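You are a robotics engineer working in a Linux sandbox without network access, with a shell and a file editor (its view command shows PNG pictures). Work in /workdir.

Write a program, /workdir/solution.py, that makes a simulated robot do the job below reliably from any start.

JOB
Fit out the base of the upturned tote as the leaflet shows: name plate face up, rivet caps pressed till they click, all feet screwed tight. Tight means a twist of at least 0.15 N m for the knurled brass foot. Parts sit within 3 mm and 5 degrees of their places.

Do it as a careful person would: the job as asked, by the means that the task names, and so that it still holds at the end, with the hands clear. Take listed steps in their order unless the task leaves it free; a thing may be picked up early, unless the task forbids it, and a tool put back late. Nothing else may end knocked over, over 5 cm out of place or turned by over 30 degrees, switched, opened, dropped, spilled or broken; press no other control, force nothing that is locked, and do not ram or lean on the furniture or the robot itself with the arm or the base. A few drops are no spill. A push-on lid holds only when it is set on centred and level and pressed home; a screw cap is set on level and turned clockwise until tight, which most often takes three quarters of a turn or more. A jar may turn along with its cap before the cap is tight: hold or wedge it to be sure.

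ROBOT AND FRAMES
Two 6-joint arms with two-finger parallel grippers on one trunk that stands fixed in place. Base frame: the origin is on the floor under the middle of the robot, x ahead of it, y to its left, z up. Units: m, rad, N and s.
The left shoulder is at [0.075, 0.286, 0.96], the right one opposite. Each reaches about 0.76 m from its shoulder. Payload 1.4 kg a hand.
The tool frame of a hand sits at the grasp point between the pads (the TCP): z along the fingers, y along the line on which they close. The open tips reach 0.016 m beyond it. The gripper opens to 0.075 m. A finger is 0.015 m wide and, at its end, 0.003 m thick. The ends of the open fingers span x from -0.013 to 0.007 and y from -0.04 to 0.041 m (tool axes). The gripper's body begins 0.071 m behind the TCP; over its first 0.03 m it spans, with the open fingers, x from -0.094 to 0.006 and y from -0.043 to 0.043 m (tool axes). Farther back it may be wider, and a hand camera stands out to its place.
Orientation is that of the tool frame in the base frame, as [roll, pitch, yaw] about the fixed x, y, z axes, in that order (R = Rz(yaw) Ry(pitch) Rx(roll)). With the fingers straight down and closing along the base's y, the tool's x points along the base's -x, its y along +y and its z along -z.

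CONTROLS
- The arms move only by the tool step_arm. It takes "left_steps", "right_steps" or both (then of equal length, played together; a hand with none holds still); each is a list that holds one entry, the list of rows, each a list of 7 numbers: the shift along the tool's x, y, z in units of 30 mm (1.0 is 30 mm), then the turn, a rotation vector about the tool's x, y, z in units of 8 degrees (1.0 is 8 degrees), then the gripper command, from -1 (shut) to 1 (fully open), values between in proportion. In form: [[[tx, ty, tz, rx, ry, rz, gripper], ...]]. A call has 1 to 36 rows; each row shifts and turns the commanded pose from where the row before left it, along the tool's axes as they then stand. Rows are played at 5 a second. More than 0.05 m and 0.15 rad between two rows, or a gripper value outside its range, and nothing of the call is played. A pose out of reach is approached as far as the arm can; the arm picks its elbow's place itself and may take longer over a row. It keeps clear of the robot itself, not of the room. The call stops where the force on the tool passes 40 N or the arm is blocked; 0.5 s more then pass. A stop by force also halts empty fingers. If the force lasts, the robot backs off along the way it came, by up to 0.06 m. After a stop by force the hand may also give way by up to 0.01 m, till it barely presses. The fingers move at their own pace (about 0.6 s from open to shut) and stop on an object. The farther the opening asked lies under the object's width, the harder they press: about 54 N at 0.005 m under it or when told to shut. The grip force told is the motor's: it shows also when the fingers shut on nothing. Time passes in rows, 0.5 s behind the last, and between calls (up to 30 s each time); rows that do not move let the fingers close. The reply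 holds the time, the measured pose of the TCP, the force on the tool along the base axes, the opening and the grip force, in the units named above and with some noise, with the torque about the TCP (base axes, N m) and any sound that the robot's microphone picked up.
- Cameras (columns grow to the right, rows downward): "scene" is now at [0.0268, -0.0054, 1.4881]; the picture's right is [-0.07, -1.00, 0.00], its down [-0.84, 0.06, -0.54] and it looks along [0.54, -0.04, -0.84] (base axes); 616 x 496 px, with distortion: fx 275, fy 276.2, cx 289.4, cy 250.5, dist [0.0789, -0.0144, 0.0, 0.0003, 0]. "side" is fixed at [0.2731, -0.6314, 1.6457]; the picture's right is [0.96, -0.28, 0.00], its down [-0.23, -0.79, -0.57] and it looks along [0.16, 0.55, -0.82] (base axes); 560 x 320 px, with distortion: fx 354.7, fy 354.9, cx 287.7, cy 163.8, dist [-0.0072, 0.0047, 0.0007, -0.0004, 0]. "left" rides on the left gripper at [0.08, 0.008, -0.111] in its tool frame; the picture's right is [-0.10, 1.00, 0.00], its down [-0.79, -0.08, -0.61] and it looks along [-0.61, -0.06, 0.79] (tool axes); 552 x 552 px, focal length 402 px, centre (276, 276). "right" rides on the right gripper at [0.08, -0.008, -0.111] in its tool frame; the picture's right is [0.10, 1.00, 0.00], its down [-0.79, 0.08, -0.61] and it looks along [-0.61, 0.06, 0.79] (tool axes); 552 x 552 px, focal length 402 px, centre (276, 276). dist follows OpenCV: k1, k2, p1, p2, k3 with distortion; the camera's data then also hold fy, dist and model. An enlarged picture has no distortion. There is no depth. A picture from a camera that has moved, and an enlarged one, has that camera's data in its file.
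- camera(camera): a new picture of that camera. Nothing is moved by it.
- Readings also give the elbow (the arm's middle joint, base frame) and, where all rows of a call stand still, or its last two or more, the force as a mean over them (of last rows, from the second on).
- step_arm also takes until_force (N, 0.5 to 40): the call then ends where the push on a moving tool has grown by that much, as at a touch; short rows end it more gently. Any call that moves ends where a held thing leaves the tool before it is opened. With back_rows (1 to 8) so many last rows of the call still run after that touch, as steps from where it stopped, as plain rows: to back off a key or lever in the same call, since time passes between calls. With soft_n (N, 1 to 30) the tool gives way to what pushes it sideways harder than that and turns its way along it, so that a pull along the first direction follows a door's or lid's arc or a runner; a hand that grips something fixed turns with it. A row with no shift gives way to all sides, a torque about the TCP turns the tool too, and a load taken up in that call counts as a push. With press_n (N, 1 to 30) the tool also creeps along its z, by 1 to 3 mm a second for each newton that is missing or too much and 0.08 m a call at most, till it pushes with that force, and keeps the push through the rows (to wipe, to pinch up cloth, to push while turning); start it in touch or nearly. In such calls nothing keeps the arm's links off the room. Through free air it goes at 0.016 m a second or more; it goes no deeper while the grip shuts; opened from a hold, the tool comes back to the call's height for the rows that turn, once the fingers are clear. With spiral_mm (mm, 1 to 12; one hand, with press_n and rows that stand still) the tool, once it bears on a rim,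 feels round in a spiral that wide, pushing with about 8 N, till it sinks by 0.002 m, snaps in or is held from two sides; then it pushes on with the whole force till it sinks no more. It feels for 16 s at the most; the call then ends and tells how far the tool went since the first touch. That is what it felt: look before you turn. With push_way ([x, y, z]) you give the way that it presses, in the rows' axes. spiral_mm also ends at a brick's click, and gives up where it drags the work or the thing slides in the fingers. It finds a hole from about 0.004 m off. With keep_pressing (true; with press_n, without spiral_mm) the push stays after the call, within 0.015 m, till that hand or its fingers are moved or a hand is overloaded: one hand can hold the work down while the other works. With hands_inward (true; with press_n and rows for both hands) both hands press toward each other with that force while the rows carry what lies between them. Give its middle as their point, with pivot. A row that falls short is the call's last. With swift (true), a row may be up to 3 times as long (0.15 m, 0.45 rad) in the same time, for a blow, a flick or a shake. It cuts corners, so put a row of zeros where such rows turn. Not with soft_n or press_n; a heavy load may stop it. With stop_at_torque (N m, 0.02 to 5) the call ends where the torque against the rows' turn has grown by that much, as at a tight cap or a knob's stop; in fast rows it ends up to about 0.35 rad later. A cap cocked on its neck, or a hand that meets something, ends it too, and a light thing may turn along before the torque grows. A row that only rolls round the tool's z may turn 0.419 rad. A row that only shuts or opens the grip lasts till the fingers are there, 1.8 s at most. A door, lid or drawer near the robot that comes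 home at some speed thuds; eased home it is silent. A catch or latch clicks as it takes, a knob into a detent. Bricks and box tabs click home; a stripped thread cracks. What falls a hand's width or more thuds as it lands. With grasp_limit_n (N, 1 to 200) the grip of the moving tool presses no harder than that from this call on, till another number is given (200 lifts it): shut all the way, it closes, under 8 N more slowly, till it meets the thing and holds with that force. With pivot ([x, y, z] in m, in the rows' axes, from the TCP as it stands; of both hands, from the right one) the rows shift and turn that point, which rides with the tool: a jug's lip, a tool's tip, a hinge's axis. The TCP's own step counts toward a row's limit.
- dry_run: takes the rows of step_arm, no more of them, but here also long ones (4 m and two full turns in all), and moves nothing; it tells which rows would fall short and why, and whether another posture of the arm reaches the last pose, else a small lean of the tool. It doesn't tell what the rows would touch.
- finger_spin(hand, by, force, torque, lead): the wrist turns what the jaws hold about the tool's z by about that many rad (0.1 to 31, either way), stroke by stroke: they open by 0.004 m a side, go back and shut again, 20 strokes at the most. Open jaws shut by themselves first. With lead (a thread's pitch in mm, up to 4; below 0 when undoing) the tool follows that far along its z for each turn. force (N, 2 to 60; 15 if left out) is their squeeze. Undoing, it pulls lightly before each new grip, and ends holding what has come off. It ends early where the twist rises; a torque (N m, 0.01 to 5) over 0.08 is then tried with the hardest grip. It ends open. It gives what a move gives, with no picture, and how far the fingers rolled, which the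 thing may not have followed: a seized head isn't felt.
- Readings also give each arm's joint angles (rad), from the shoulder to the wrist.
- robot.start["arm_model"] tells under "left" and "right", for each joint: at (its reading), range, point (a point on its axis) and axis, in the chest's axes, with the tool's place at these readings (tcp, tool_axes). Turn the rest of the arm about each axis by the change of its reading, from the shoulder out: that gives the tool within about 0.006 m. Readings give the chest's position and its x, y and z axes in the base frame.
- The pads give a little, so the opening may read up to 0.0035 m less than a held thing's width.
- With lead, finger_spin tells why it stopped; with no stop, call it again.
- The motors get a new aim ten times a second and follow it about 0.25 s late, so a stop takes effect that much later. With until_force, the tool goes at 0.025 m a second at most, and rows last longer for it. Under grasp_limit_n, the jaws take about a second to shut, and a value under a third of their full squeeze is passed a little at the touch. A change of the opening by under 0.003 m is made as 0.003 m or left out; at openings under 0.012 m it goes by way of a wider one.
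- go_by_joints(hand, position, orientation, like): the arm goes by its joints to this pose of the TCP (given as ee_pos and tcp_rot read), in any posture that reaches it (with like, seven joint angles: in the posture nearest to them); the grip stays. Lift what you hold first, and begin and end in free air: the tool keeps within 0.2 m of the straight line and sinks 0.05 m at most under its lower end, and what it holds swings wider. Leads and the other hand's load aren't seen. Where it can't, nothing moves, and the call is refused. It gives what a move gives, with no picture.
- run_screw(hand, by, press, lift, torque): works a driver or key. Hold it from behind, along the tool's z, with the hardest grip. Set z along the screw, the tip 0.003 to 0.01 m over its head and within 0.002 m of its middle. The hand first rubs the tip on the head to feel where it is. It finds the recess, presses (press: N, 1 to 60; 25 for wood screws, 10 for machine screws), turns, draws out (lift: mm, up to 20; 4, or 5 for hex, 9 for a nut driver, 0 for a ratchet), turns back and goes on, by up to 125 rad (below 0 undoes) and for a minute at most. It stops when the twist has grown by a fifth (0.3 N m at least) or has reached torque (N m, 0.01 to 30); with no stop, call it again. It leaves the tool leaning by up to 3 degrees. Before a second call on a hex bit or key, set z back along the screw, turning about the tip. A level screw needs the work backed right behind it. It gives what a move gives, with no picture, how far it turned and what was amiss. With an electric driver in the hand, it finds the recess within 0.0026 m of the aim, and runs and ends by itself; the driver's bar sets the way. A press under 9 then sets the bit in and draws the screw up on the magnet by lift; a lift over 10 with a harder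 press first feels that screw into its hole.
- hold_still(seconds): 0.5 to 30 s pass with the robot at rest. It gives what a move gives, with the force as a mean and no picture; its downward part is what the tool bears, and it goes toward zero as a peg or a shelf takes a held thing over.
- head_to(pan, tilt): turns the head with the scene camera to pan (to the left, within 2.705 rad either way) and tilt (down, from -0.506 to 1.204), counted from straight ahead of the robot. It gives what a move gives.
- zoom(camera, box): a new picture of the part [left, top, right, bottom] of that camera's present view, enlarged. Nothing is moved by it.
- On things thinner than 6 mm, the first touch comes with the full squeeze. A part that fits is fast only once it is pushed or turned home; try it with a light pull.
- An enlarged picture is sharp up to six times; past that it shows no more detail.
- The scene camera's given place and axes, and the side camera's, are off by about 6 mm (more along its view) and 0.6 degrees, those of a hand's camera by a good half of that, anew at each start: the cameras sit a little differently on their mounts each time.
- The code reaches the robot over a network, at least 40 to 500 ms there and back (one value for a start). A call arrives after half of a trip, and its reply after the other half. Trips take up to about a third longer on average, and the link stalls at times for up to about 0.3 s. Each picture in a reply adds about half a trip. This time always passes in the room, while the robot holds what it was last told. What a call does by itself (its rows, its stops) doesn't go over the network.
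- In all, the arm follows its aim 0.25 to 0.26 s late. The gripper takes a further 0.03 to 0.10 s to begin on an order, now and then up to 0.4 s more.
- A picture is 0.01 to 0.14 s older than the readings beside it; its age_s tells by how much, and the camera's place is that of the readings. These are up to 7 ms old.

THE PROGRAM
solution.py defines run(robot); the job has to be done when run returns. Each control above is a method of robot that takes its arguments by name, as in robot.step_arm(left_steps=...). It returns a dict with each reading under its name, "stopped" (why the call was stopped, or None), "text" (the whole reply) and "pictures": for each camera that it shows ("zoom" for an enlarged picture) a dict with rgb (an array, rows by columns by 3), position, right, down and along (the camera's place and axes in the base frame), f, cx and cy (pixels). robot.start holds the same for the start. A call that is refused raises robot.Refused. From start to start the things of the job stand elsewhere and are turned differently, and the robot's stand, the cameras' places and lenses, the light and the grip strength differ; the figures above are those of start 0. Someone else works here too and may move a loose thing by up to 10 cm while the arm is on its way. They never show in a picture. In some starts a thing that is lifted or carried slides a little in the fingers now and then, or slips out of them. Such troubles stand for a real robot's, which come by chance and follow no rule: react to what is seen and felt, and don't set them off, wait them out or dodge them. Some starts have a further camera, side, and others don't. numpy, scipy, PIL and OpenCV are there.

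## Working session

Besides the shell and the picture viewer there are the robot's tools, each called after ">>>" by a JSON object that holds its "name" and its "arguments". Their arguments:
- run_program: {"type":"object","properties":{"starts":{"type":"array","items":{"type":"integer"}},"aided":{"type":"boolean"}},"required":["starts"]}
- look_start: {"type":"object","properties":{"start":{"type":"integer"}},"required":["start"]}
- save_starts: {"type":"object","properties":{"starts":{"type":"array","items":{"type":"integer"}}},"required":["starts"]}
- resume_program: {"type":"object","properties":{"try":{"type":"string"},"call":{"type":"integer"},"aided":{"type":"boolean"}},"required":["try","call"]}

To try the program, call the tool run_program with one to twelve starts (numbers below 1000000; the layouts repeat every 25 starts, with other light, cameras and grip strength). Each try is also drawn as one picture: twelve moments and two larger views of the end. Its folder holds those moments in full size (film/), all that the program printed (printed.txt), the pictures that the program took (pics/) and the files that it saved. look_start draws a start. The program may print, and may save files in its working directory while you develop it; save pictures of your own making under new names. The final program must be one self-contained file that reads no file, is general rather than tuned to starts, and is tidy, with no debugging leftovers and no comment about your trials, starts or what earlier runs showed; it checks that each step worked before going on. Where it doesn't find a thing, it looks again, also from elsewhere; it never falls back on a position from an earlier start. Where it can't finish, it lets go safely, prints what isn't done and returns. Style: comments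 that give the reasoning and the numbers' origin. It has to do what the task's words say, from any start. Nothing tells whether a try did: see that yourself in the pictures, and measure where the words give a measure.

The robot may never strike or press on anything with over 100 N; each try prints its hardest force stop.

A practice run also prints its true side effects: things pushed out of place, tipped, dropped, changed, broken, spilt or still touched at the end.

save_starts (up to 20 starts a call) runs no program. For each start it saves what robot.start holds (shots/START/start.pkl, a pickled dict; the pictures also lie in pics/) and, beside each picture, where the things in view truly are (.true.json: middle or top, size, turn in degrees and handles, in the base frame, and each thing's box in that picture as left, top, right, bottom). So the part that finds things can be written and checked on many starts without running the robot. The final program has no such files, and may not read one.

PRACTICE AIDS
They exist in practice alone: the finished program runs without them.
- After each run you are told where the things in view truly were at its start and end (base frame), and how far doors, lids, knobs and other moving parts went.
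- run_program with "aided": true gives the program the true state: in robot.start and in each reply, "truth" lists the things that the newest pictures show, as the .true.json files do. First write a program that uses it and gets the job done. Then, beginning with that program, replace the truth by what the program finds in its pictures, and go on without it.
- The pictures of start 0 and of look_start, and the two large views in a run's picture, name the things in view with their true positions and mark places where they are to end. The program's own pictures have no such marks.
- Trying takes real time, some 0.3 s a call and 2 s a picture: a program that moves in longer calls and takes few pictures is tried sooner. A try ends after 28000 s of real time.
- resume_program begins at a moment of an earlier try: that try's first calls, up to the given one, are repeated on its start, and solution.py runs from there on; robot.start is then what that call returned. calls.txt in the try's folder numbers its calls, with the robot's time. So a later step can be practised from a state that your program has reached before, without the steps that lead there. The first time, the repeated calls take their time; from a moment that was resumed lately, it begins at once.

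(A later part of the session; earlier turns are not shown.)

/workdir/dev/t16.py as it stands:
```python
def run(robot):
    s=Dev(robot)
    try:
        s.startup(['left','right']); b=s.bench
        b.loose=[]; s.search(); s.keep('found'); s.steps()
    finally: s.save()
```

```bash
cd /workdir && python3 tools/build.py dev/common.py dev/t16.py && python3 -c "import ast;ast.parse(open('solution.py').read())" && cat tmp/sim1.py && cat tmp/rg1.py && cat tmp/replay.py && cat tmp/l1.py
```

```text
import sys; sys.path.insert(0,'tmp')
from offl import *
import core
class Fake:
    def __init__(s,start): s.start=start
class Sim(Job):
    def note(s,*w):
        if w[0] in ('room','aside','places'): print('  ',*w)
    def pick(s,arm,part,grip):
        s.working=arm; s.H=squared(part.kind,inv(grip(part.T))@part.T); s.held=part; s.bench.loose.remove(part)
    def put_down(s,arm,S):
        part,s.held=s.held,None; part.T=tipped(part.kind,S); s.bench.loose.append(part); print('   put at',part.T[:2,3])
    def walk_tote(s,goal): s.bench.tote.T=goal
def full_truth(n):
    TT=truth(n)
    import os,re
    extra=json.load(open('tmp/extra.json')) if os.path.exists('tmp/extra.json') else {}
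    return TT+extra.get(str(n),[])
def make(n):
    s=Sim(Fake(pickle.load(open(f'shots/{n}/start.pkl','rb')))); TT=full_truth(n); b=s.bench=bench_of(TT)
    b.board[2,3]=BOARD_Z
    for p in b.loose:
        if p.kind.round:
            t=min([t for t in TT if p.kind.name in t['name']],key=lambda t:norm(np.array(t['centre'][:2])-p.T[:2,3]))
            if t['tilt']>170: p.T=p.T@frame(rot([np.pi,0,0]),(0,0,p.kind.height))
            elif t['tilt']>10:
                d=np.sign(t['centre'][0]-b.board[0,3]); p.T=frame(rot([0,d*rad(t['tilt']),0]),t['centre'])@frame(p=(0,0,-p.kind.height/2))
    return s
def tipped(kind,S):
    z=S[:3,2]; t=np.arccos(z[2]); goal=0 if t<rad(45) else np.pi if t>rad(125) else rad(92)
    ax=np.cross(UP,z); R=rot(unit(ax)*(goal-t))@S[:3,:3] if norm(ax)>1e-6 else S[:3,:3]
    T=frame(R,S[:3,3]); return shifted(T,(BOARD_Z-lowest(kind,T))*UP)
def play(s,log=print):
    b=s.bench; worst=0
    for kind,seats in STEPS.items():
        for seat in s.hardest_first(seats):
            out=[]; t0=time.time()
            if not any(p.kind is kind for p in b.loose): log('  ',kind.name,'unknown'); continue
            for leg in range(6):
                try: arm,part,grip=s.choose(kind,seat)
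                except Trouble as e: out.append('NO GRIP'); worst=np.inf; break
                P=grip(part.T); H=squared(kind,inv(P)@part.T); c0=strain(arm,P,opening(kind),s.obstacles(arm,part))
                b.loose.remove(part); cost,(to,S)=s.plan(part,seat).going_on(arm,H)
                out.append(f"{arm.hand[0]} {part.T[:2,3].round(2)} tilt {np.degrees(part.tilt):.0f} grip {c0:.1f} lean {np.degrees(lean_in_hand(H)):.0f} {'seat' if to else 'DOWN'} {cost:.1f}")
                if S is None: worst=np.inf; break
                if to:
                    b.fitted.append((kind,seat))
                    if kind is FOOT:
                        c=min((stroke(a,frame(p=(b.tote.T@seat)[:3,3]),s.obstacles(a,seat)) for a in s.arms.values()),key=lambda w:w[0])
                        out.append('NO STROKE' if np.isinf(c[0]) else f'stroke {c[0]:.1f} lean {np.degrees(c[1]):.0f} by {np.degrees(c[2]-c[3]):.0f}')
                    break
                part.T=tipped(kind,S) if kind.round else S; b.loose.append(part)
            log('  ',kind.name,f'{time.time()-t0:.0f}s',' | '.join(out))
if __name__=='__main__':
    for n in map(int,sys.argv[1:]):
        print('layout',n); s=make(n)
        t0=time.time(); s.make_room(); print('   room time',round(time.time()-t0))
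        play(s); sys.stdout.flush()
import sys; sys.path.insert(0,'tmp')
from replay import *
s,L=load('036_start7','runner0'); b=restore(s)
part=[p for p in b.loose if p.kind is RUNNER][0]
print([(t['centre'],t['yaw'],t['tilt']) for t in L[-1]['truth'] if 'runner' in t['name']], b.tote.T[:3,3],np.degrees(heading(b.tote.T)))
part.T=flat(.5133,.0691,BOARD_Z,rad(12))
seat=[x for x in STEPS[RUNNER] if not any(k is RUNNER and norm((at-x)[:2,3])<.01 for k,at in b.fitted)][0]
print(apply(inv(b.tote.T),part.T[:3,3]),[(p.kind.name,p.T[:2,3]) for p in b.loose])
for arm in s.arms.values():
    boxes=s.obstacles(arm,part); out=[]
    for own,grip in grips(RUNNER,part.T):
        P=grip(part.T); q=arm.solve(P,margin=.06)
        if q is None: continue
        balls=arm_hull(arm,q,opening(RUNNER),caution=.06)+(0,0,.0015,0)
        g=[gap(balls,[x]) for x in boxes]; H=inv(P)@part.T
        out.append((round(min(g)*1000,1),int(np.argmin(g)),round(np.degrees(lean_in_hand(H))),round(inv(H)[0,3]*1000),round(own,2)))
    print(arm.hand,len(out),sorted(out)[::-1][:8])
import sys,pickle,time; sys.path.insert(0,'/workdir/tmp')
import core
from core import *
np.set_printoptions(precision=3,suppress=True,linewidth=200)
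class Fake:
    def __init__(s,start): s.start=start
def load(run,state='state'):
    L=pickle.load(open(f'/workdir/runs/{run}/log.pkl','rb')); st=pickle.load(open(f'/workdir/runs/{run}/start.pkl','rb'))
    s=Job(Fake(st)); d=pickle.load(open(f'/workdir/runs/{run}/{state}.pkl','rb'))
    for h,a in s.arms.items(): a.error=d['err'][h]; a.mount=d['mount'][h]
    s.calibration.scene=d['scene']; s.calibration.places=d['places']; s.casts=d['casts']; s.take_places(); s.d=d
    return s,L
def view_of(s,l):
    v=View(l['pic']); v.balance(s.casts.get(l['cam'],(0,0))); v.stance=None
    if l['cam'] in s.arms:
        a=s.arms[l['cam']]; v.told=l['read']@a.mount if 'read' in l else v.told; v.stance=stance_at(a,l['q'],l['way']); v.hidden=finger_mask(v,inv(a.camera_in_tool),l['width'])
    v.T=s.calibration.camera(v); return v
def restore(s):
    d=s.d; b=s.bench; K={k.name:k for k in (FOOT,CAP,PLATE,RUNNER)}
    def thing(n,T,cov): t=Thing(K.get(n),T); t.covariance=cov; return t
    b.board=d['board']; b.tote=thing(None,*d['tote']); b.loose=[thing(*p) for p in d['loose']]; b.fitted=[(K[n],T) for n,T in d['fitted']]
    s.held=d['held'] and thing(*d['held']); s.H=d['H']; return b
import sys; sys.path.insert(0,'/workdir/tmp')
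from replay import *
run=sys.argv[1]; L=pickle.load(open(f'/workdir/runs/{run}/log.pkl','rb')); ims=[]
for n in map(int,sys.argv[3:]):
    l=min(L,key=lambda l:abs(l['n']-n)); im=cv2.resize(np.asarray(l['pic']['rgb'])[...,::-1],(552,552)); cv2.putText(im,str(l['n']),(5,25),0,.8,(0,255,255),2); ims.append(im)
    print(l['n'],l['cam'],l['width'],[(t['name'][-10:],t['centre'],t['yaw'],t['tilt']) for t in l['truth'] if sys.argv[2] in t['name']])
while len(ims)%3: ims.append(ims[0]*0)
cv2.imwrite('/workdir/tmp/o.png',np.vstack([np.hstack(ims[i:i+3]) for i in range(0,len(ims),3)]))
```

>>> {"name": "run_program", "arguments": {"starts": [4,10], "aided": true}}

```text
start 4: the program ran to its end; ended at 2718 s after 1368 calls; force stops 0; side effects: none; picture: runs/039_start4/film.png
truly, at the start (base frame, m): upturned tote bag middle [0.452, -0.117, 0.818], turned -91.0 degrees; leather runner middle [0.447, 0.158, 0.759], turned -91.0 degrees; leather runner middle [0.513, 0.157, 0.759], turned -91.0 degrees; brass name plate middle [0.505, -0.343, 0.758], turned -91.0 degrees; rivet cap middle [0.428, -0.454, 0.754], turned -19.0 degrees; knurled brass foot middle [0.581, 0.131, 0.757], turned 20.0 degrees; knurled brass foot middle [0.61, -0.049, 0.748], turned 121.0 degrees; knurled brass foot middle [0.324, -0.345, 0.757], turned 179.0 degrees; knurled brass foot middle [0.332, -0.286, 0.757], turned -16.0 degrees; tote job board middle [0.432, -0.097, 0.748], turned -91.0 degrees
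truly, at the end (base frame, m): upturned tote bag middle [0.417, -0.121, 0.818], turned -91.0 degrees; leather runner middle [0.381, -0.119, 0.876], turned -91.0 degrees; leather runner middle [0.455, -0.122, 0.876], turned -91.0 degrees; brass name plate middle [0.417, -0.12, 0.875], turned -91.0 degrees; rivet cap middle [0.416, -0.152, 0.883], turned -13.0 degrees; rivet cap middle [0.418, -0.09, 0.883], turned 67.0 degrees; knurled brass foot middle [0.452, -0.206, 0.887], turned 16.0 degrees; knurled brass foot middle [0.378, -0.205, 0.887], turned 113.0 degrees; knurled brass foot middle [0.456, -0.036, 0.887], turned 149.0 degrees; knurled brass foot middle [0.382, -0.035, 0.887], turned 67.0 degrees
ne [180.0, -90.0, 60.0] [1.4, 0.5, 2.1] 0.0209 29.2
1262 seated foot True [86.4, -37.1, 8.0] 0.2
1268 turn 1.25 150 None [110.0, -120.0, 50.0] [1.4, -0.1, 2.9] 0.0205 29.0
1272 seated foot True [86.4, -37.1, 8.4] 0.1
1277 turn 1.66 150 None [30.0, -70.0, 60.0] [1.0, 1.3, 4.4] 0.0201 28.9
1281 seated foot True [86.3, -36.9, 7.7] 0.4
1288 turn 2.08 149 None [130.0, -50.0, 60.0] [-0.8, -0.9, 2.1] 0.0201 28.4
1292 seated foot True [86.3, -37.3, 7.3] 0.4
1296 turn 2.49 150 None [130.0, -70.0, 50.0] [1.5, 0.2, 3.9] 0.0201 27.7
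1300 seated foot True [86.4, -37.4, 7.9] 0.3
1304 turn 2.91 149 None [100.0, 20.0, 50.0] [2.5, 0.7, 4.6] 0.0201 27.7
1308 seated foot True [86.5, -37.4, 7.7] 0.2
1312 turn 3.33 149 None [170.0, 70.0, 90.0] [5.5, 0.6, 3.8] 0.0201 28.3
1316 seated foot True [86.5, -37.4, 7.1] 0.1
1321 turn 3.74 122 stopped in row 26 (right hand): the torque grew by the amount asked; the commanded pose is now the measured one [30.0, 0.0, 0.0] [0.5, 1.1, -0.1] 0.0201 28.2
1324 seated foot True [86.4, -37.4, 6.9] 0.5
1327 turn 4.08 15 stopped in row 4 (right hand): the torque grew by the amount asked; the commanded pose is now the measured one [-30.0, 70.0, -30.0] [2.4, 0.7, 1.0] 0.0201 26.9
1330 seated foot True [86.6, -37.4, 7.0] 0.1
1334 turn 4.13 16 stopped in row 4 (right hand): the torque grew by the amount asked; the commanded pose is now the measured one [-30.0, 40.0, -70.0] [1.4, 1.6, 0.7] 0.0201 26.4
1337 seated foot True [86.4, -37.4, 6.9] 0.4
1341 turn 4.18 18 stopped in row 5 (right hand): the torque grew by the amount asked; the commanded pose is now the measured one [-60.0, -110.0, -30.0] [2.1, 1.7, 1.5] 0.0201 26.3
1344 seated foot True [86.6, -37.5, 7.0] 0.0
1350 turn 4.22 17 stopped in row 5 (right hand): the torque grew by the amount asked; the commanded pose is now the measured one [-20.0, 0.0, -30.0] [2.7, 1.3, 1.3] 0.0201 26.6
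1353 seated foot True [86.4, -37.4, 6.7] 0.6
1356 turn 4.27 17 stopped in row 5 (right hand): the torque grew by the amount asked; the commanded pose is now the measured one [-80.0, 10.0, -20.0] [2.0, 1.8, 0.7] 0.0201 26.5
1359 seated foot True [86.2, -37.2, 6.5] 0.4
1363 turn 4.32 18 stopped in row 5 (right hand): the torque grew by the amount asked; the commanded pose is now the measured one [-50.0, -60.0, -10.0] [0.5, 0.5, 0.7] 0.0201 26.9
1366 seated foot True [86.4, -37.4, 6.3] 0.1
1367 DONE ('foot', [84.7, -37.5, 12.5], 204.0, 0, 'bag', [0.417, -0.121, 0.818], -91.0, 0) t 2712.1 cpu 204
kept foot3 at call 1367

start 10: the program ran to its end; ended at 2365 s after 1289 calls; force stops 0; side effects: none; picture: runs/039_start10/film.png
truly, at the start (base frame, m): upturned tote bag middle [0.395, -0.07, 0.818], turned -90.0 degrees; leather runner middle [0.387, 0.205, 0.759], turned -90.0 degrees; leather runner middle [0.453, 0.205, 0.759], turned -90.0 degrees; brass name plate middle [0.45, -0.295, 0.758], turned -90.0 degrees; rivet cap middle [0.203, -0.222, 0.745], turned 79.0 degrees; rivet cap middle [0.467, -0.387, 0.754], turned 170.0 degrees; knurled brass foot middle [0.52, 0.035, 0.757], turned 148.0 degrees; knurled brass foot middle [0.34, 0.283, 0.757], turned 45.0 degrees; knurled brass foot middle [0.544, -0.09, 0.748], turned -11.0 degrees; knurled brass foot middle [0.266, -0.193, 0.757], turned 160.0 degrees; tote job board middle [0.375, -0.05, 0.748], turned -90.0 degrees; tote leaflet middle [0.696, -0.063, 0.873], turned -93.0 degrees
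truly, at the end (base frame, m): upturned tote bag middle [0.36, -0.074, 0.818], turned -92.0 degrees; leather runner middle [0.324, -0.074, 0.876], turned -91.0 degrees; leather runner middle [0.397, -0.074, 0.876], turned -91.0 degrees; brass name plate middle [0.36, -0.073, 0.875], turned 89.0 degrees; rivet cap middle [0.359, -0.105, 0.883], turned 123.0 degrees; rivet cap middle [0.361, -0.043, 0.883], turned -132.0 degrees; knurled brass foot middle [0.395, -0.16, 0.887], turned 3.0 degrees; knurled brass foot middle [0.399, 0.01, 0.887], turned -157.0 degrees; knurled brass foot middle [0.321, -0.158, 0.887], turned 133.0 degrees; knurled brass foot middle [0.325, 0.012, 0.887], turned 15.0 degrees
-1.8, -0.3, 15.2]] [[-1.6, -0.8, 11.0]] 0.83 [85.3, -36.0, 16.5] 227.0 0
1145 aim [[-1.3, -0.6]] over [[-1.8, -0.8, 20.2]]
1149 dab [[-1.5, -0.6, 11.2]] [[-1.7, -0.8, 10.9]] 0.85 [85.3, -36.0, 16.5] 227.0 0
1157 aim [[-1.4, -0.6]] over [[-1.8, -1.0, 19.1]]
1161 dab [[-1.8, -1.2, 12.3]] [[-1.7, -0.7, 10.9]] 0.89 [84.7, -37.5, 16.5] 226.0 0
1167 aim [[-1.5, -0.6]] over [[-1.6, -1.6, 20.2]]
1171 dab [[-2.1, -0.9, 12.8]] [[-1.8, -0.9, 11.1]] 0.9 [84.7, -37.5, 16.5] 226.0 0
1176 aim [[-1.5, -0.7]] over [[-1.4, -0.9, 17.1]]
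1180 dab [[-1.0, -1.1, 13.1]] [[-1.7, -0.5, 10.8]] 0.96 [84.7, -37.5, 16.5] 226.0 0
1186 seated foot True [86.1, -37.4, 7.7] 0.7
1186 stroke right 1.0 0.0 137.0 -13.0
1189 seated foot True [85.8, -37.1, 10.4] 0.0
1194 turn 0.0 150 None [-40.0, -120.0, 70.0] [-2.7, 0.0, 2.3] 0.0202 29.2
1198 seated foot True [86.0, -36.8, 10.0] 0.1
1204 turn 0.42 150 None [130.0, 10.0, 90.0] [-3.5, -2.0, 2.9] 0.0203 27.8
1208 seated foot True [86.1, -36.9, 9.3] 0.4
1212 turn 0.83 149 None [50.0, 20.0, 60.0] [-1.0, -0.7, 3.3] 0.0204 27.8
1216 seated foot True [86.1, -36.8, 9.0] 0.4
1219 turn 1.25 149 None [30.0, -50.0, 50.0] [0.8, 1.2, 2.9] 0.0203 28.1
1223 seated foot True [86.0, -37.0, 8.1] 0.7
1227 turn 1.66 150 None [100.0, -40.0, 70.0] [-1.3, 0.5, 3.3] 0.0202 32.0
1231 seated foot True [85.7, -37.1, 7.3] 0.7
1234 turn 2.08 149 None [150.0, -40.0, 50.0] [-0.2, 0.1, 1.8] 0.0202 28.0
1238 seated foot True [85.9, -37.0, 7.0] 0.4
1241 turn 2.49 150 None [-240.0, 70.0, 90.0] [4.5, 3.2, 5.7] 0.0203 28.4
1245 seated foot True [86.0, -37.0, 6.8] 0.1
1249 turn 2.91 150 None [-90.0, 120.0, 50.0] [4.3, 3.8, 2.7] 0.0202 29.7
1253 seated foot True [86.0, -37.3, 6.2] 0.2
1261 turn 3.32 150 None [-50.0, -40.0, 60.0] [2.0, 1.5, 5.1] 0.0202 32.2
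1265 seated foot True [85.8, -37.3, 5.7] 0.5
1268 turn 3.74 148 None [80.0, -20.0, 260.0] [-0.6, 0.6, 1.8] 0.0202 27.6
1272 seated foot True [86.0, -37.3, 5.4] 0.6
1275 turn 4.15 6 stopped in row 3 (right hand): the torque grew by the amount asked; the commanded pose is now the measured one [80.0, -100.0, -130.0] [2.1, 1.6, 2.2] 0.0204 31.0
1278 seated foot True [85.9, -37.3, 5.5] 0.3
1284 turn 4.2 6 stopped in row 3 (right hand): the torque grew by the amount asked; the commanded pose is now the measured one [40.0, -110.0, 10.0] [-2.7, -2.5, 0.2] 0.0202 28.2
1287 seated foot True [85.9, -37.2, 5.6] 0.5
1288 DONE ('foot', [85.3, -36.0, 12.5], 225.0, 0, 'bag', [0.36, -0.074, 0.818], -92.0, 0) t 2359.3 cpu 224
kept foot3 at call 1288
```

```bash
cd /workdir && grep -v -E "^[0-9]+ (turn|seated|aim|dab|swing|spot)" runs/039_start4/printed.txt | cut -c1-220
```

```text
left misfit 8.7
right misfit 12.2
59 off [-0.0094 -0.0073  0.    ] -0.008294023745224036
kept state at call 59
67 inspect plate right 0.96 [488.4, -352.1, 757.0] 0
71 inspect runner left 1.19 [441.1, 158.2, 757.0] 0
74 inspect runner left 1.1 [508.4, 150.9, 757.0] 0
78 inspect foot right -0.47 [297.0, -368.3, 760.6] 94
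82 inspect foot right 1.11 [318.9, -290.6, 749.0] 0
87 inspect foot left 1.11 [574.7, 124.9, 749.0] 0
92 inspect cap right 1.3 [411.9, -464.4, 749.0] 0
94 search right 50.4 145.1
99 inspect cap right 0.03 [679.4, -101.3, 747.6] 95
103 search left 31.9 99.8
107 inspect cap left 1.36 [546.9, -14.8, 749.0] 0
110 inspect foot left 1.72 [600.5, -55.0, 755.7] 180
114 search right 24.8 71.0
117 search right 12.5 48.7
121 search right 11.8 37.4
126 search left 8.2 26.7
131 search right 3.9 19.3
135 inspect foot right 1.1 [324.9, -416.6, 749.0] 0
kept found at call 135
135 places [23.0, 6.9, 25.0, 5.1, 8.5, 6.2, 7.0, 10.1, 6.5, 7.1]
135 room [-37.0, 0.0] 0
135 aside foot [318.9, -290.6, 749.0] 0.0 0.0 False
135 aside foot [574.7, 124.9, 749.0] 0.13 0.13 False
135 aside cap [546.9, -14.8, 749.0] inf 0.46 False
135 aside foot [600.5, -55.0, 755.7] 1.39 0.48 False
135 walk [[-37.0, 0.0, 0.0], [-37.0, 0.0, 0.0]]
162 walk [[-2.4, -2.2, 0.0], [-33.8, 0.4, 0.0]]
190 walk [[-0.1, 2.7, 0.0], [-2.9, 2.8, 0.0]]
190 aside foot [318.9, -290.6, 749.0] 0.0 0.0 False
190 aside foot [574.7, 124.9, 749.0] 0.13 0.13 False
190 aside cap [546.9, -14.8, 749.0] 0.61 0.61 False
190 aside foot [600.5, -55.0, 755.7] 0.83 0.83 False
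190 choose plate [488.4, -352.1, 757.0] right 0.31 10
200 going on 0.41 True 10
252 DONE ('plate', [0.0, 0.0, 0.5], 0.0, 0, 'bag', [0.417, -0.12, 0.818], -91.0, 0) t 587.8 cpu 59
kept plate0 at call 252
252 choose cap [411.9, -464.4, 749.0] right 0.0 0
264 going on 0.0 True 0
290 press 12 13.9 [-0.4, -0.6, 2.2] False None
291 HEARD : snap
291 press 19 17.9 [-0.7, -1.0, 4.5] True None
295 DONE ('cap', [-31.0, 0.5, 8.5], 158.0, 0, 'bag', [0.417, -0.12, 0.818], -91.0, 0) t 651.8 cpu 63
kept cap0 at call 295
295 choose cap [546.9, -14.8, 749.0] right 0.61 30
306 going on 0.57 True 29
371 press 12 10.2 [-0.1, -1.0, 1.9] False None
372 HEARD : snap
372 press 19 18.9 [-0.7, -1.0, 4.1] True None
376 DONE ('cap', [31.0, -0.5, 8.5], 78.0, 0, 'bag', [0.417, -0.12, 0.818], -91.0, 0) t 751.7 cpu 69
kept cap1 at call 376
376 choose runner [508.4, 150.9, 757.0] left 1.03 35
391 going on 0.63 True 35
426 DONE ('runner', [0.4, 37.0, 1.5], 0.0, 0, 'bag', [0.417, -0.12, 0.818], -91.0, 0) t 828.5 cpu 76
kept runner0 at call 426
426 choose runner [441.1, 158.2, 757.0] left 0.61 30
439 going on 0.4 True 30
453 DONE ('runner', [-0.4, -36.0, 1.5], 0.0, 0, 'bag', [0.417, -0.12, 0.818], -91.0, 0) t 870.4 cpu 78
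kept runner1 at call 453
453 choose foot [324.9, -416.6, 749.0] right 0.02 0
467 going on 0.0 True -1
492 stroke right 1.14 20.0 104.0 -36.0
622 DONE ('foot', [-85.7, 37.5, 12.5], 240.0, 0, 'bag', [0.417, -0.121, 0.818], -91.0, 0) t 1221.1 cpu 89
kept foot0 at call 622
622 choose foot [318.9, -290.6, 749.0] right 0.0 0
633 going on 0.0 True 0
731 stroke right 1.0 0.0 150.0 -0.0
Fitting a foot: the foot is not on its stud.
746 stroke right 1.0 0.0 120.0 -30.0
855 DONE ('foot', [-84.4, -36.5, 12.5], 157.0, 0, 'bag', [0.417, -0.12, 0.818], -91.0, 0) t 1630.4 cpu 102
kept foot1 at call 855
855 choose foot [574.7, 124.9, 749.0] right 2.27 45
858 choose foot [593.9, 126.3, 749.0] left 2.32 45
Fitting a foot: the foot is not where it was.
883 inspect foot left 1.11 [574.3, 125.1, 749.0] 0
883 places [1.2, 5.1, 5.8, 5.8, 4.9, 5.0, 5.8, 4.3, 5.0, 5.7, 4.9, 5.8, 5.7, 5.1, 5.7]
883 room [0.0, 0.0] 0
883 aside foot [600.5, -55.0, 755.7] 0.48 0.48 False
883 aside foot [574.3, 125.1, 749.0] 0.13 0.13 False
883 choose foot [574.3, 125.1, 749.0] left 2.24 45
899 going on 1.15 True 45
953 stroke right 1.0 0.0 123.0 -27.0
1045 DONE ('foot', [85.4, 36.5, 12.5], 107.0, 0, 'bag', [0.417, -0.12, 0.818], -91.0, 0) t 2054.8 cpu 132
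kept foot2 at call 1045
1045 choose foot [600.5, -55.0, 755.7] right 5.05 -140
1060 going on 4.68 False -139
Fitting a foot: the foot is not where it was.
1091 inspect foot left 1.0 [342.1, 78.9, 763.0] 114
1091 places [0.1, 3.9, 4.1, 4.7, 3.9, 4.5, 4.7, 3.1, 3.9, 4.3, 3.1, 3.9, 3.9, 3.1, 3.9]
1091 room [0.0, 0.0] 0
1091 aside foot [342.1, 78.9, 763.0] 0.05 0.05 False
1091 choose foot [342.1, 78.9, 763.0] left 4.3 134
1101 going on 4.2 False 135
1119 going on 4.14 False 103
1133 going on 4.11 False 103
1148 going on 4.09 False 120
1157 choose foot [320.8, 54.7, 764.7] left 4.9 150
1169 going on 4.72 False 150
1183 going on 2.8 False 70
1192 choose foot [304.6, 83.3, 749.0] right 0.0 0
1198 choose foot [305.7, 89.7, 759.6] right 2.69 59
1201 choose foot [297.6, 88.8, 749.0] right 0.0 0
1218 going on 0.0 True 0
1234 stroke right 1.0 0.0 126.0 -24.0
1367 DONE ('foot', [84.7, -37.5, 12.5], 204.0, 0, 'bag', [0.417, -0.121, 0.818], -91.0, 0) t 2712.1 cpu 204
kept foot3 at call 1367
```

View /workdir/runs/039_start4/film.png

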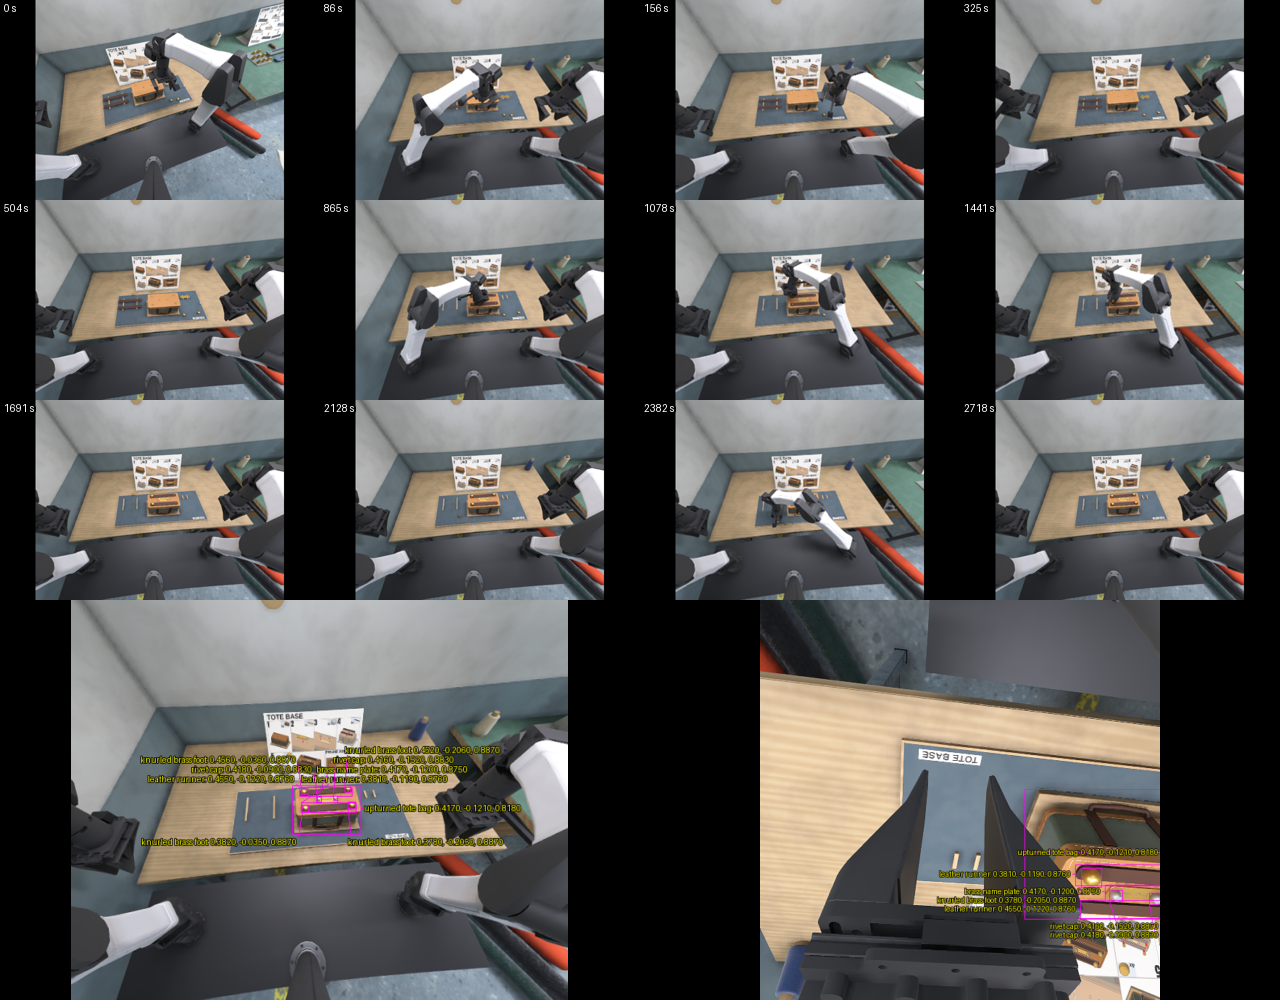

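```bash
cd /workdir && grep -v -E "^[0-9]+ (turn|seated|aim|dab|swing|spot)" runs/039_start10/printed.txt | cut -c1-200; echo; awk '$1>=1045 && $1<=1220' runs/039_start4/printed.txt | grep -v -E "^[0-9]+ (aim|dab)" | cut -c1-200
```

```text
left misfit 7.2
right misfit 8.2
76 off [ 0.0031 -0.0066  0.    ] -0.015736316304182374
kept state at call 76
84 inspect plate right 1.16 [448.5, -304.4, 757.0] 0
88 inspect runner left 1.14 [459.0, 201.2, 757.0] 0
91 inspect runner left 1.2 [393.8, 201.1, 757.0] 0
94 inspect foot left 1.14 [345.7, 280.0, 749.0] 0
98 inspect foot right 1.13 [266.9, -195.9, 749.0] 0
101 inspect cap right 1.56 [466.4, -396.5, 749.0] 0
104 inspect cap right 1.8 [202.6, -223.2, 750.0] 180
106 search right 47.2 129.6
110 search left 33.6 87.1
114 search right 13.0 56.8
120 inspect foot left -0.36 [526.8, -120.0, 751.0] 87
125 inspect foot right -0.36 [534.2, -72.8, 752.3] 98
127 search right 12.0 45.2
131 inspect foot right 1.15 [546.4, -100.7, 740.0] 0
134 search right 6.9 34.4
138 inspect foot right 1.09 [547.3, -96.7, 740.0] 0
143 inspect foot left 1.11 [524.1, 27.5, 749.0] 0
kept found at call 143
143 places [21.3, 6.0, 5.8, 6.5, 6.0, 6.6, 25.3, 6.0, 23.9, 24.1]
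143 room [-37.0, 0.0] 0
143 aside foot [266.9, -195.9, 749.0] 0.0 inf True
169 aside cap [202.6, -223.2, 750.0] 0.05 0.05 False
169 aside foot [546.4, -100.7, 740.0] inf 0.85 False
169 aside foot [524.1, 27.5, 749.0] 0.59 0.1 False
169 walk [[-37.0, 0.0, 0.0], [-37.0, 0.0, 0.0]]
200 walk [[-3.0, 4.4, 0.0], [-34.5, 6.7, 0.0]]
233 walk [[2.0, 3.4, 0.0], [-5.2, 3.6, 0.0]]
233 aside cap [202.6, -223.2, 750.0] 0.05 0.05 False
233 aside foot [546.4, -100.7, 740.0] 0.85 0.85 False
233 aside foot [524.1, 27.5, 749.0] 0.1 0.1 False
233 choose plate [448.5, -304.4, 757.0] right 0.26 -5
246 going on 0.19 True -5
277 DONE ('plate', [-1.0, -0.0, 0.5], 181.0, 0, 'bag', [0.36, -0.074, 0.818], -92.0, 0) t 597.2 cpu 71
kept plate0 at call 277
277 choose cap [466.4, -396.5, 749.0] right 0.0 0
288 going on 0.0 True 0
316 press 12 12.9 [-0.4, 0.1, 0.5] False None
317 HEARD : snap
317 press 19 19.3 [-1.4, -0.6, 2.1] True None
321 DONE ('cap', [-31.0, -0.1, 8.5], -40.0, 0, 'bag', [0.36, -0.074, 0.818], -92.0, 0) t 650.4 cpu 76
kept cap0 at call 321
321 choose cap [202.6, -223.2, 750.0] right 5.36 155
Fitting a cap: the cap is not in the hand.
369 inspect cap right 1.94 [202.3, -223.2, 750.0] 180
369 places [2.7, 6.6, 5.8, 6.3, 6.6, 6.6, 7.6, 6.6, 6.4, 7.1, 6.7]
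369 room [0.0, 0.0] 0
369 aside foot [546.4, -100.7, 740.0] 0.85 0.85 False
369 aside foot [524.1, 27.5, 749.0] 0.1 0.1 False
369 aside cap [202.3, -223.2, 750.0] 0.4 0.4 False
369 choose cap [202.3, -223.2, 750.0] right 5.35 155
Fitting a cap: the cap is not in the hand.
416 inspect cap right 1.97 [202.3, -223.3, 750.0] 180
416 places [2.7, 6.6, 5.8, 6.3, 6.6, 6.6, 7.6, 6.6, 7.0, 7.7, 7.4]
416 room [0.0, 0.0] 0
416 aside foot [546.4, -100.7, 740.0] 0.85 0.85 False
416 aside foot [524.1, 27.5, 749.0] 0.1 0.1 False
416 aside cap [202.3, -223.3, 750.0] 0.4 0.4 False
416 choose cap [202.3, -223.3, 750.0] right 5.35 155
436 going on 4.96 False 156
457 going on 2.48 False 62
466 choose cap [342.2, -294.6, 749.0] right 0.0 0
481 going on 0.0 True 1
509 HEARD : snap
509 press 12 11.6 [-1.6, -1.2, 0.8] True None
513 DONE ('cap', [31.0, 0.1, 8.5], 215.0, 0, 'bag', [0.36, -0.074, 0.818], -92.0, 0) t 1022.8 cpu 182
kept cap1 at call 513
513 choose runner [459.0, 201.2, 757.0] left 0.58 30
528 going on 0.39 True 30
542 DONE ('runner', [-1.3, 37.0, 1.5], 0.0, 0, 'bag', [0.36, -0.074, 0.818], -92.0, 0) t 1066.4 cpu 186
kept runner0 at call 542
542 choose runner [393.8, 201.1, 757.0] left 0.3 5
552 going on 0.23 True 5
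566 DONE ('runner', [0.3, -37.0, 1.5], 1.0, 0, 'bag', [0.36, -0.074, 0.818], -92.0, 0) t 1100.2 cpu 187
kept runner1 at call 566
566 choose foot [345.7, 280.0, 749.0] left 0.0 0
577 going on 0.0 True 0
595 stroke left 1.06 10.0 29.0 -121.0
832 DONE ('foot', [-85.3, 36.0, 12.5], -65.0, 0, 'bag', [0.36, -0.074, 0.818], -92.0, 0) t 1502.9 cpu 198
kept foot0 at call 832
832 choose foot [373.0, -388.3, 749.0] right 0.0 0
845 going on 0.0 True 0
861 stroke left 1.0 0.0 63.0 -87.0
958 DONE ('foot', [-84.7, -38.0, 12.5], 106.0, 0, 'bag', [0.36, -0.074, 0.818], -92.0, 0) t 1780.7 cpu 206
kept foot1 at call 958
958 choose foot [524.1, 27.5, 749.0] right 0.38 30
976 going on 0.17 True 29
1002 stroke right 1.0 0.0 121.0 -29.0
1097 DONE ('foot', [84.7, 38.0, 12.5], 95.0, 0, 'bag', [0.36, -0.074, 0.818], -92.0, 0) t 2056.8 cpu 215
kept foot2 at call 1097
1097 choose foot [546.4, -100.7, 740.0] right 0.62 -5
1117 going on 0.03 True -5
1186 stroke right 1.0 0.0 137.0 -13.0
1288 DONE ('foot', [85.3, -36.0, 12.5], 225.0, 0, 'bag', [0.36, -0.074, 0.818], -92.0, 0) t 2359.3 cpu 224
kept foot3 at call 1288

1045 DONE ('foot', [85.4, 36.5, 12.5], 107.0, 0, 'bag', [0.417, -0.12, 0.818], -91.0, 0) t 2054.8 cpu 132
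1045 choose foot [600.5, -55.0, 755.7] right 5.05 -140
1048 spot foot 1.59 [-2.2, -3.5, 0.0] 180
1060 going on 4.68 False -139
1072 spot foot 0.38 [1.7, -2.3, -15.0] 0
1083 seated foot False [86.2, -36.6, 12.5] 1.4
1091 inspect foot left 1.0 [342.1, 78.9, 763.0] 114
1091 places [0.1, 3.9, 4.1, 4.7, 3.9, 4.5, 4.7, 3.1, 3.9, 4.3, 3.1, 3.9, 3.9, 3.1, 3.9]
1091 room [0.0, 0.0] 0
1091 aside foot [342.1, 78.9, 763.0] 0.05 0.05 False
1091 choose foot [342.1, 78.9, 763.0] left 4.3 134
1094 spot foot 1.53 [2.1, -3.3, -0.0] 113
1101 going on 4.2 False 135
1110 spot foot 1.45 [-0.5, 1.0, -1.5] 89
1119 going on 4.14 False 103
1126 spot foot 1.4 [0.5, -1.1, -1.4] 92
1133 going on 4.11 False 103
1141 spot foot 1.67 [0.8, 0.5, -0.3] 87
1148 going on 4.09 False 120
1155 spot foot 1.79 [11.9, -18.9, -1.9] 180
1157 spot foot 1.54 [-0.8, -0.6, 0.0] 180
1157 choose foot [320.8, 54.7, 764.7] left 4.9 150
1161 spot foot 1.33 [-2.1, 3.8, 0.0] 180
1169 going on 4.72 False 150
1176 spot foot 1.42 [-5.8, -3.5, -0.1] 99
1183 going on 2.8 False 70
1192 spot foot 1.14 [-3.3, 4.7, -6.8] 0
1192 choose foot [304.6, 83.3, 749.0] right 0.0 0
1198 spot foot 0.96 [-3.5, 6.3, 7.0] 74
1198 choose foot [305.7, 89.7, 759.6] right 2.69 59
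1201 spot foot 0.78 [-3.5, -0.8, -7.0] 0
1201 choose foot [297.6, 88.8, 749.0] right 0.0 0
1205 spot foot 0.99 [5.2, 0.5, 0.0] 0
1218 going on 0.0 True 0
```

```bash
cd /workdir && for r in 4 10; do grep -E "^[0-9]+ (dab|DONE)" runs/039_start$r/printed.txt | cut -c1-190; echo; done; cat shots/5/pics/*scene.true.json | head -c 1500
```

```text
208 dab [[0.6, 0.1, 8.9], [0.6, -0.1, 8.2]] [[0.2, 0.2, 5.6], [0.2, -0.1, 5.1]] 0.87 [0.0, 0.0, 6.5] 0.0 1
216 dab [[-0.1, -0.7, 9.2], [-0.1, -0.4, 9.0]] [[0.6, -0.3, 5.3], [0.6, -0.0, 5.3]] 0.73 [0.0, -1.0, 6.5] 0.0 1
222 dab [[0.3, 0.2, 8.4], [0.3, 0.1, 8.5]] [[0.6, 0.0, 5.2], [0.6, -0.1, 5.4]] 0.44 [0.0, 0.0, 6.5] 0.0 1
227 dab [[0.4, 0.1, 6.3], [0.4, 0.2, 6.3]] [[0.4, 0.3, 5.2], [0.4, 0.2, 5.4]] 0.15 [0.0, 0.0, 6.5] 0.0 1
239 dab [[-4.2, 1.6, 9.1], [-4.2, 1.7, 9.0]] [[-4.5, 1.5, 9.0], [-4.5, 1.4, 9.4]] 0.0 [-5.0, 0.9, 10.5] 0.0 1
246 dab [[0.3, -0.3, 7.9], [0.3, 0.1, 7.8]] [[0.0, -0.4, 5.5], [0.0, -0.1, 5.6]] 0.97 [0.0, -1.0, 6.5] 0.0 1
252 DONE ('plate', [0.0, 0.0, 0.5], 0.0, 0, 'bag', [0.417, -0.12, 0.818], -91.0, 0) t 587.8 cpu 59
274 dab [[-0.2, -0.8, 8.5]] [[-0.2, 0.3, 6.1]] 0.98 [-31.0, -0.5, 11.5] 157.0 1
295 DONE ('cap', [-31.0, 0.5, 8.5], 158.0, 0, 'bag', [0.417, -0.12, 0.818], -91.0, 0) t 651.8 cpu 63
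325 dab [[-2.0, -1.0, 11.5]] [[0.0, -0.1, 10.7]] 0.0 [35.0, 2.6, 13.5] 78.0 4
335 dab [[-0.5, -1.2, 10.9]] [[-0.4, -0.9, 10.3]] 0.0 [34.0, 1.6, 13.5] 77.0 2
345 dab [[-1.1, -0.4, 10.6]] [[-0.1, -0.1, 10.1]] 0.0 [34.0, 1.6, 13.5] 77.0 3
357 dab [[-2.5, -3.0, 9.4]] [[-2.7, -1.7, 5.6]] 1.0 [32.0, 0.6, 9.5] 77.0 3
376 DONE ('cap', [31.0, -0.5, 8.5], 78.0, 0, 'bag', [0.417, -0.12, 0.818], -91.0, 0) t 751.7 cpu 69
400 dab [[-0.5, -0.1, 15.1], [-0.5, 0.6, 14.6]] [[-0.1, 0.6, 8.4], [-0.1, 1.1, 8.2]] 0.9 [-0.7, 38.0, 11.5] 0.0 1
410 dab [[0.5, -0.4, 15.7], [0.5, -0.0, 15.2]] [[0.2, -0.4, 9.5], [0.2, 0.2, 9.3]] 0.46 [0.4, 36.0, 12.5] 0.0 1
420 dab [[0.8, -0.4, 11.0], [0.8, -0.2, 11.2]] [[0.1, -0.4, 2.7], [0.1, -0.1, 2.9]] 1.0 [0.4, 36.0, 5.5] 0.0 0
426 DONE ('runner', [0.4, 37.0, 1.5], 0.0, 0, 'bag', [0.417, -0.12, 0.818], -91.0, 0) t 828.5 cpu 76
447 dab [[-1.7, 0.4, 11.7], [-1.7, 0.1, 12.0]] [[-0.6, -0.0, 5.6], [-0.6, -0.3, 5.7]] 0.99 [-0.4, -37.0, 8.5] 0.0 1
453 DONE ('runner', [-0.4, -36.0, 1.5], 0.0, 0, 'bag', [0.417, -0.12, 0.818], -91.0, 0) t 870.4 cpu 78
486 dab [[-0.2, 0.7, 13.5]] [[-0.7, 0.3, 9.9]] 0.96 [-84.7, 37.5, 16.5] -46.0 0
622 DONE ('foot', [-85.7, 37.5, 12.5], 240.0, 0, 'bag', [0.417, -0.121, 0.818], -91.0, 0) t 1221.1 cpu 89
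655 dab [[1.4, -1.4, 13.4]] [[0.6, -1.3, 11.1]] 0.83 [-85.4, -36.5, 16.5] 162.0 0
666 dab [[1.5, -0.7, 14.1]] [[0.8, -1.2, 11.2]] 0.89 [-85.4, -36.5, 16.5] 162.0 0
678 dab [[1.1, -1.6, 11.5]] [[1.0, -1.4, 11.5]] 0.88 [-85.4, -36.5, 16.5] 162.0 0
690 dab [[0.6, -1.8, 13.9]] [[0.7, -1.5, 11.6]] 0.88 [-85.4, -36.5, 16.5] 162.0 0
707 dab [[0.6, -1.3, 14.4]] [[0.5, -1.3, 11.3]] 0.89 [-85.4, -36.5, 16.5] 161.0 0
716 dab [[0.9, -1.6, 12.0]] [[0.7, -1.4, 11.5]] 0.91 [-85.4, -36.5, 16.5] 161.0 0
725 dab [[0.4, -2.6, 14.3]] [[0.5, -1.7, 11.5]] 0.93 [-85.4, -36.5, 16.5] 159.0 0
855 DONE ('foot', [-84.4, -36.5, 12.5], 157.0, 0, 'bag', [0.417, -0.12, 0.818], -91.0, 0) t 1630.4 cpu 102
913 dab [[-1.2, -0.8, 13.3]] [[-0.7, -0.3, 12.8]] 0.01 [87.4, 36.5, 19.5] 109.0 1
925 dab [[1.9, -0.5, 14.3]] [[4.2, 1.7, 13.5]] 0.0 [91.3, 38.6, 20.5] 109.0 0
937 dab [[-0.3, -0.2, 14.2]] [[-0.1, -0.1, 12.4]] 0.01 [87.4, 36.5, 19.5] 110.0 1
947 dab [[-1.8, -1.3, 12.9]] [[-0.9, -0.1, 9.1]] 0.99 [85.4, 36.5, 16.5] 110.0 0
1045 DONE ('foot', [85.4, 36.5, 12.5], 107.0, 0, 'bag', [0.417, -0.12, 0.818], -91.0, 0) t 2054.8 cpu 132
1228 dab [[1.5, 0.7, 13.3]] [[0.8, -0.5, 9.8]] 0.98 [84.7, -37.5, 16.5] 206.0 0
1367 DONE ('foot', [84.7, -37.5, 12.5], 204.0, 0, 'bag', [0.417, -0.121, 0.818], -91.0, 0) t 2712.1 cpu 204

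255 dab [[0.2, -1.1, 11.2], [0.2, -0.7, 11.0]] [[0.3, -1.1, 10.8], [0.3, -0.6, 10.9]] 0.0 [-3.0, -1.1, 9.5] 181.0 1
262 dab [[1.6, 1.3, 10.9], [1.6, 0.8, 10.9]] [[1.3, 1.0, 10.8], [1.3, 0.6, 10.8]] 0.0 [-2.0, -0.1, 9.5] 180.0 0
271 dab [[2.1, -1.1, 9.8], [2.1, -1.3, 10.3]] [[2.5, -0.1, 3.0], [2.5, -0.3, 3.6]] 0.98 [-1.0, -0.0, 2.5] 180.0 0
277 DONE ('plate', [-1.0, -0.0, 0.5], 181.0, 0, 'bag', [0.36, -0.074, 0.818], -92.0, 0) t 597.2 cpu 71
302 dab [[-1.0, -0.4, 8.2]] [[-1.1, 0.0, 4.6]] 0.93 [-32.0, -0.1, 9.5] -41.0 1
321 DONE ('cap', [-31.0, -0.1, 8.5], -40.0, 0, 'bag', [0.36, -0.074, 0.818], -92.0, 0) t 650.4 cpu 76
494 dab [[1.0, -1.2, 8.9]] [[1.0, -0.5, 5.1]] 0.96 [31.0, 0.1, 9.5] 216.0 1
513 DONE ('cap', [31.0, 0.1, 8.5], 215.0, 0, 'bag', [0.36, -0.074, 0.818], -92.0, 0) t 1022.8 cpu 182
536 dab [[0.5, 1.5, 12.4], [0.5, 1.7, 11.9]] [[-0.8, 0.2, 3.4], [-0.8, 1.4, 4.7]] 0.93 [-0.3, 37.0, 7.5] 0.0 1
542 DONE ('runner', [-1.3, 37.0, 1.5], 0.0, 0, 'bag', [0.36, -0.074, 0.818], -92.0, 0) t 1066.4 cpu 186
560 dab [[-0.0, -0.5, 12.1], [-0.0, 0.2, 11.2]] [[-0.6, -0.7, 3.4], [-0.6, -0.3, 3.8]] 0.98 [0.3, -37.0, 4.5] 0.0 1
566 DONE ('runner', [0.3, -37.0, 1.5], 1.0, 0, 'bag', [0.36, -0.074, 0.818], -92.0, 0) t 1100.2 cpu 187
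589 dab [[0.3, 0.6, 13.7]] [[1.3, 0.1, 10.5]] 0.96 [-85.3, 36.0, 16.5] -63.0 0
832 DONE ('foot', [-85.3, 36.0, 12.5], -65.0, 0, 'bag', [0.36, -0.074, 0.818], -92.0, 0) t 1502.9 cpu 198
856 dab [[0.1, -0.5, 12.0]] [[0.0, -0.7, 10.0]] 0.95 [-84.7, -38.0, 16.5] 106.0 0
958 DONE ('foot', [-84.7, -38.0, 12.5], 106.0, 0, 'bag', [0.36, -0.074, 0.818], -92.0, 0) t 1780.7 cpu 206
988 dab [[-1.7, -0.1, 11.9]] [[-1.7, 0.0, 12.2]] 0.13 [81.8, 36.9, 20.5] 96.0 0
997 dab [[0.1, -0.9, 11.7]] [[1.3, 1.2, 8.0]] 0.99 [84.7, 38.0, 16.5] 95.0 0
1097 DONE ('foot', [84.7, 38.0, 12.5], 95.0, 0, 'bag', [0.36, -0.074, 0.818], -92.0, 0) t 2056.8 cpu 215
1131 dab [[-1.1, -0.2, 13.8]] [[-1.7, -0.9, 11.0]] 0.81 [85.3, -36.0, 16.5] 227.0 0
1138 dab [[-1.8, -0.3, 15.2]] [[-1.6, -0.8, 11.0]] 0.83 [85.3, -36.0, 16.5] 227.0 0
1149 dab [[-1.5, -0.6, 11.2]] [[-1.7, -0.8, 10.9]] 0.85 [85.3, -36.0, 16.5] 227.0 0
1161 dab [[-1.8, -1.2, 12.3]] [[-1.7, -0.7, 10.9]] 0.89 [84.7, -37.5, 16.5] 226.0 0
1171 dab [[-2.1, -0.9, 12.8]] [[-1.8, -0.9, 11.1]] 0.9 [84.7, -37.5, 16.5] 226.0 0
1180 dab [[-1.0, -1.1, 13.1]] [[-1.7, -0.5, 10.8]] 0.96 [84.7, -37.5, 16.5] 226.0 0
1288 DONE ('foot', [85.3, -36.0, 12.5], 225.0, 0, 'bag', [0.36, -0.074, 0.818], -92.0, 0) t 2359.3 cpu 224

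{"time_s": 0.0, "things": [{"name": "upturned tote bag", "centre": [0.404, -0.175, 0.818], "size": [0.27, 0.156, 0.138], "yaw": 178.0, "tilt": 0, "foot_top_z": [0.749, 0.887], "box": [287, 176, 362, 290]}, {"name": "leather runner", "centre": [0.407, 0.172, 0.759], "size": [0.204, 0.026, 0.005], "yaw": -91.0, "tilt": 0, "foot_top_z": [0.757, 0.762], "box": [153, 249, 232, 267]}, {"name": "leather runner", "centre": [0.473, 0.171, 0.759], "size": [0.204, 0.026, 0.005], "yaw": -91.0, "tilt": 0, "foot_top_z": [0.757, 0.762], "box": [155, 228, 231, 245]}, {"name": "brass name plate", "centre": [0.458, -0.329, 0.758], "size": [0.082, 0.024, 0.003], "yaw": -91.0, "tilt": 0, "foot_top_z": [0.757, 0.76], "box": [355, 211, 383, 221]}, {"name": "rivet cap", "centre": [0.314, -0.414, 0.754], "size": [0.014, 0.013, 0.01], "yaw": -35.0, "tilt": 0, "foot_top_z": [0.749, 0.759], "box": [412, 254, 419, 260]}, {"name": "rivet cap", "centre": [0.464, -0.429, 0.754], "size": [0.014, 0.013, 0.01], "yaw": 8.0, "tilt": 0, "foot_top_z": [0.749, 0.759], "box": [398, 208, 404, 213]}, {"name": "knurled brass foot", "centre": [0.304, 0.047, 0.757], "size": [0.022, 0.021, 0.016], "yaw": 173.0, "tilt": 0, "foot_top_z": [0.749, 0.765], "box": [240, 282, 250, 292]}, {"name": "knurled brass foot", "centre": [0.553, 0.015, 0.752], "size": [0.022, 0.021, 0.016], "yaw": 167.0, "tilt": 31, "foot_top_z": [0.738, 0.766], "box": [243, 204, 252, 211]}, {"name": "knurled brass foot", "centre": [0.24, -0.13, 0.757], 
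```

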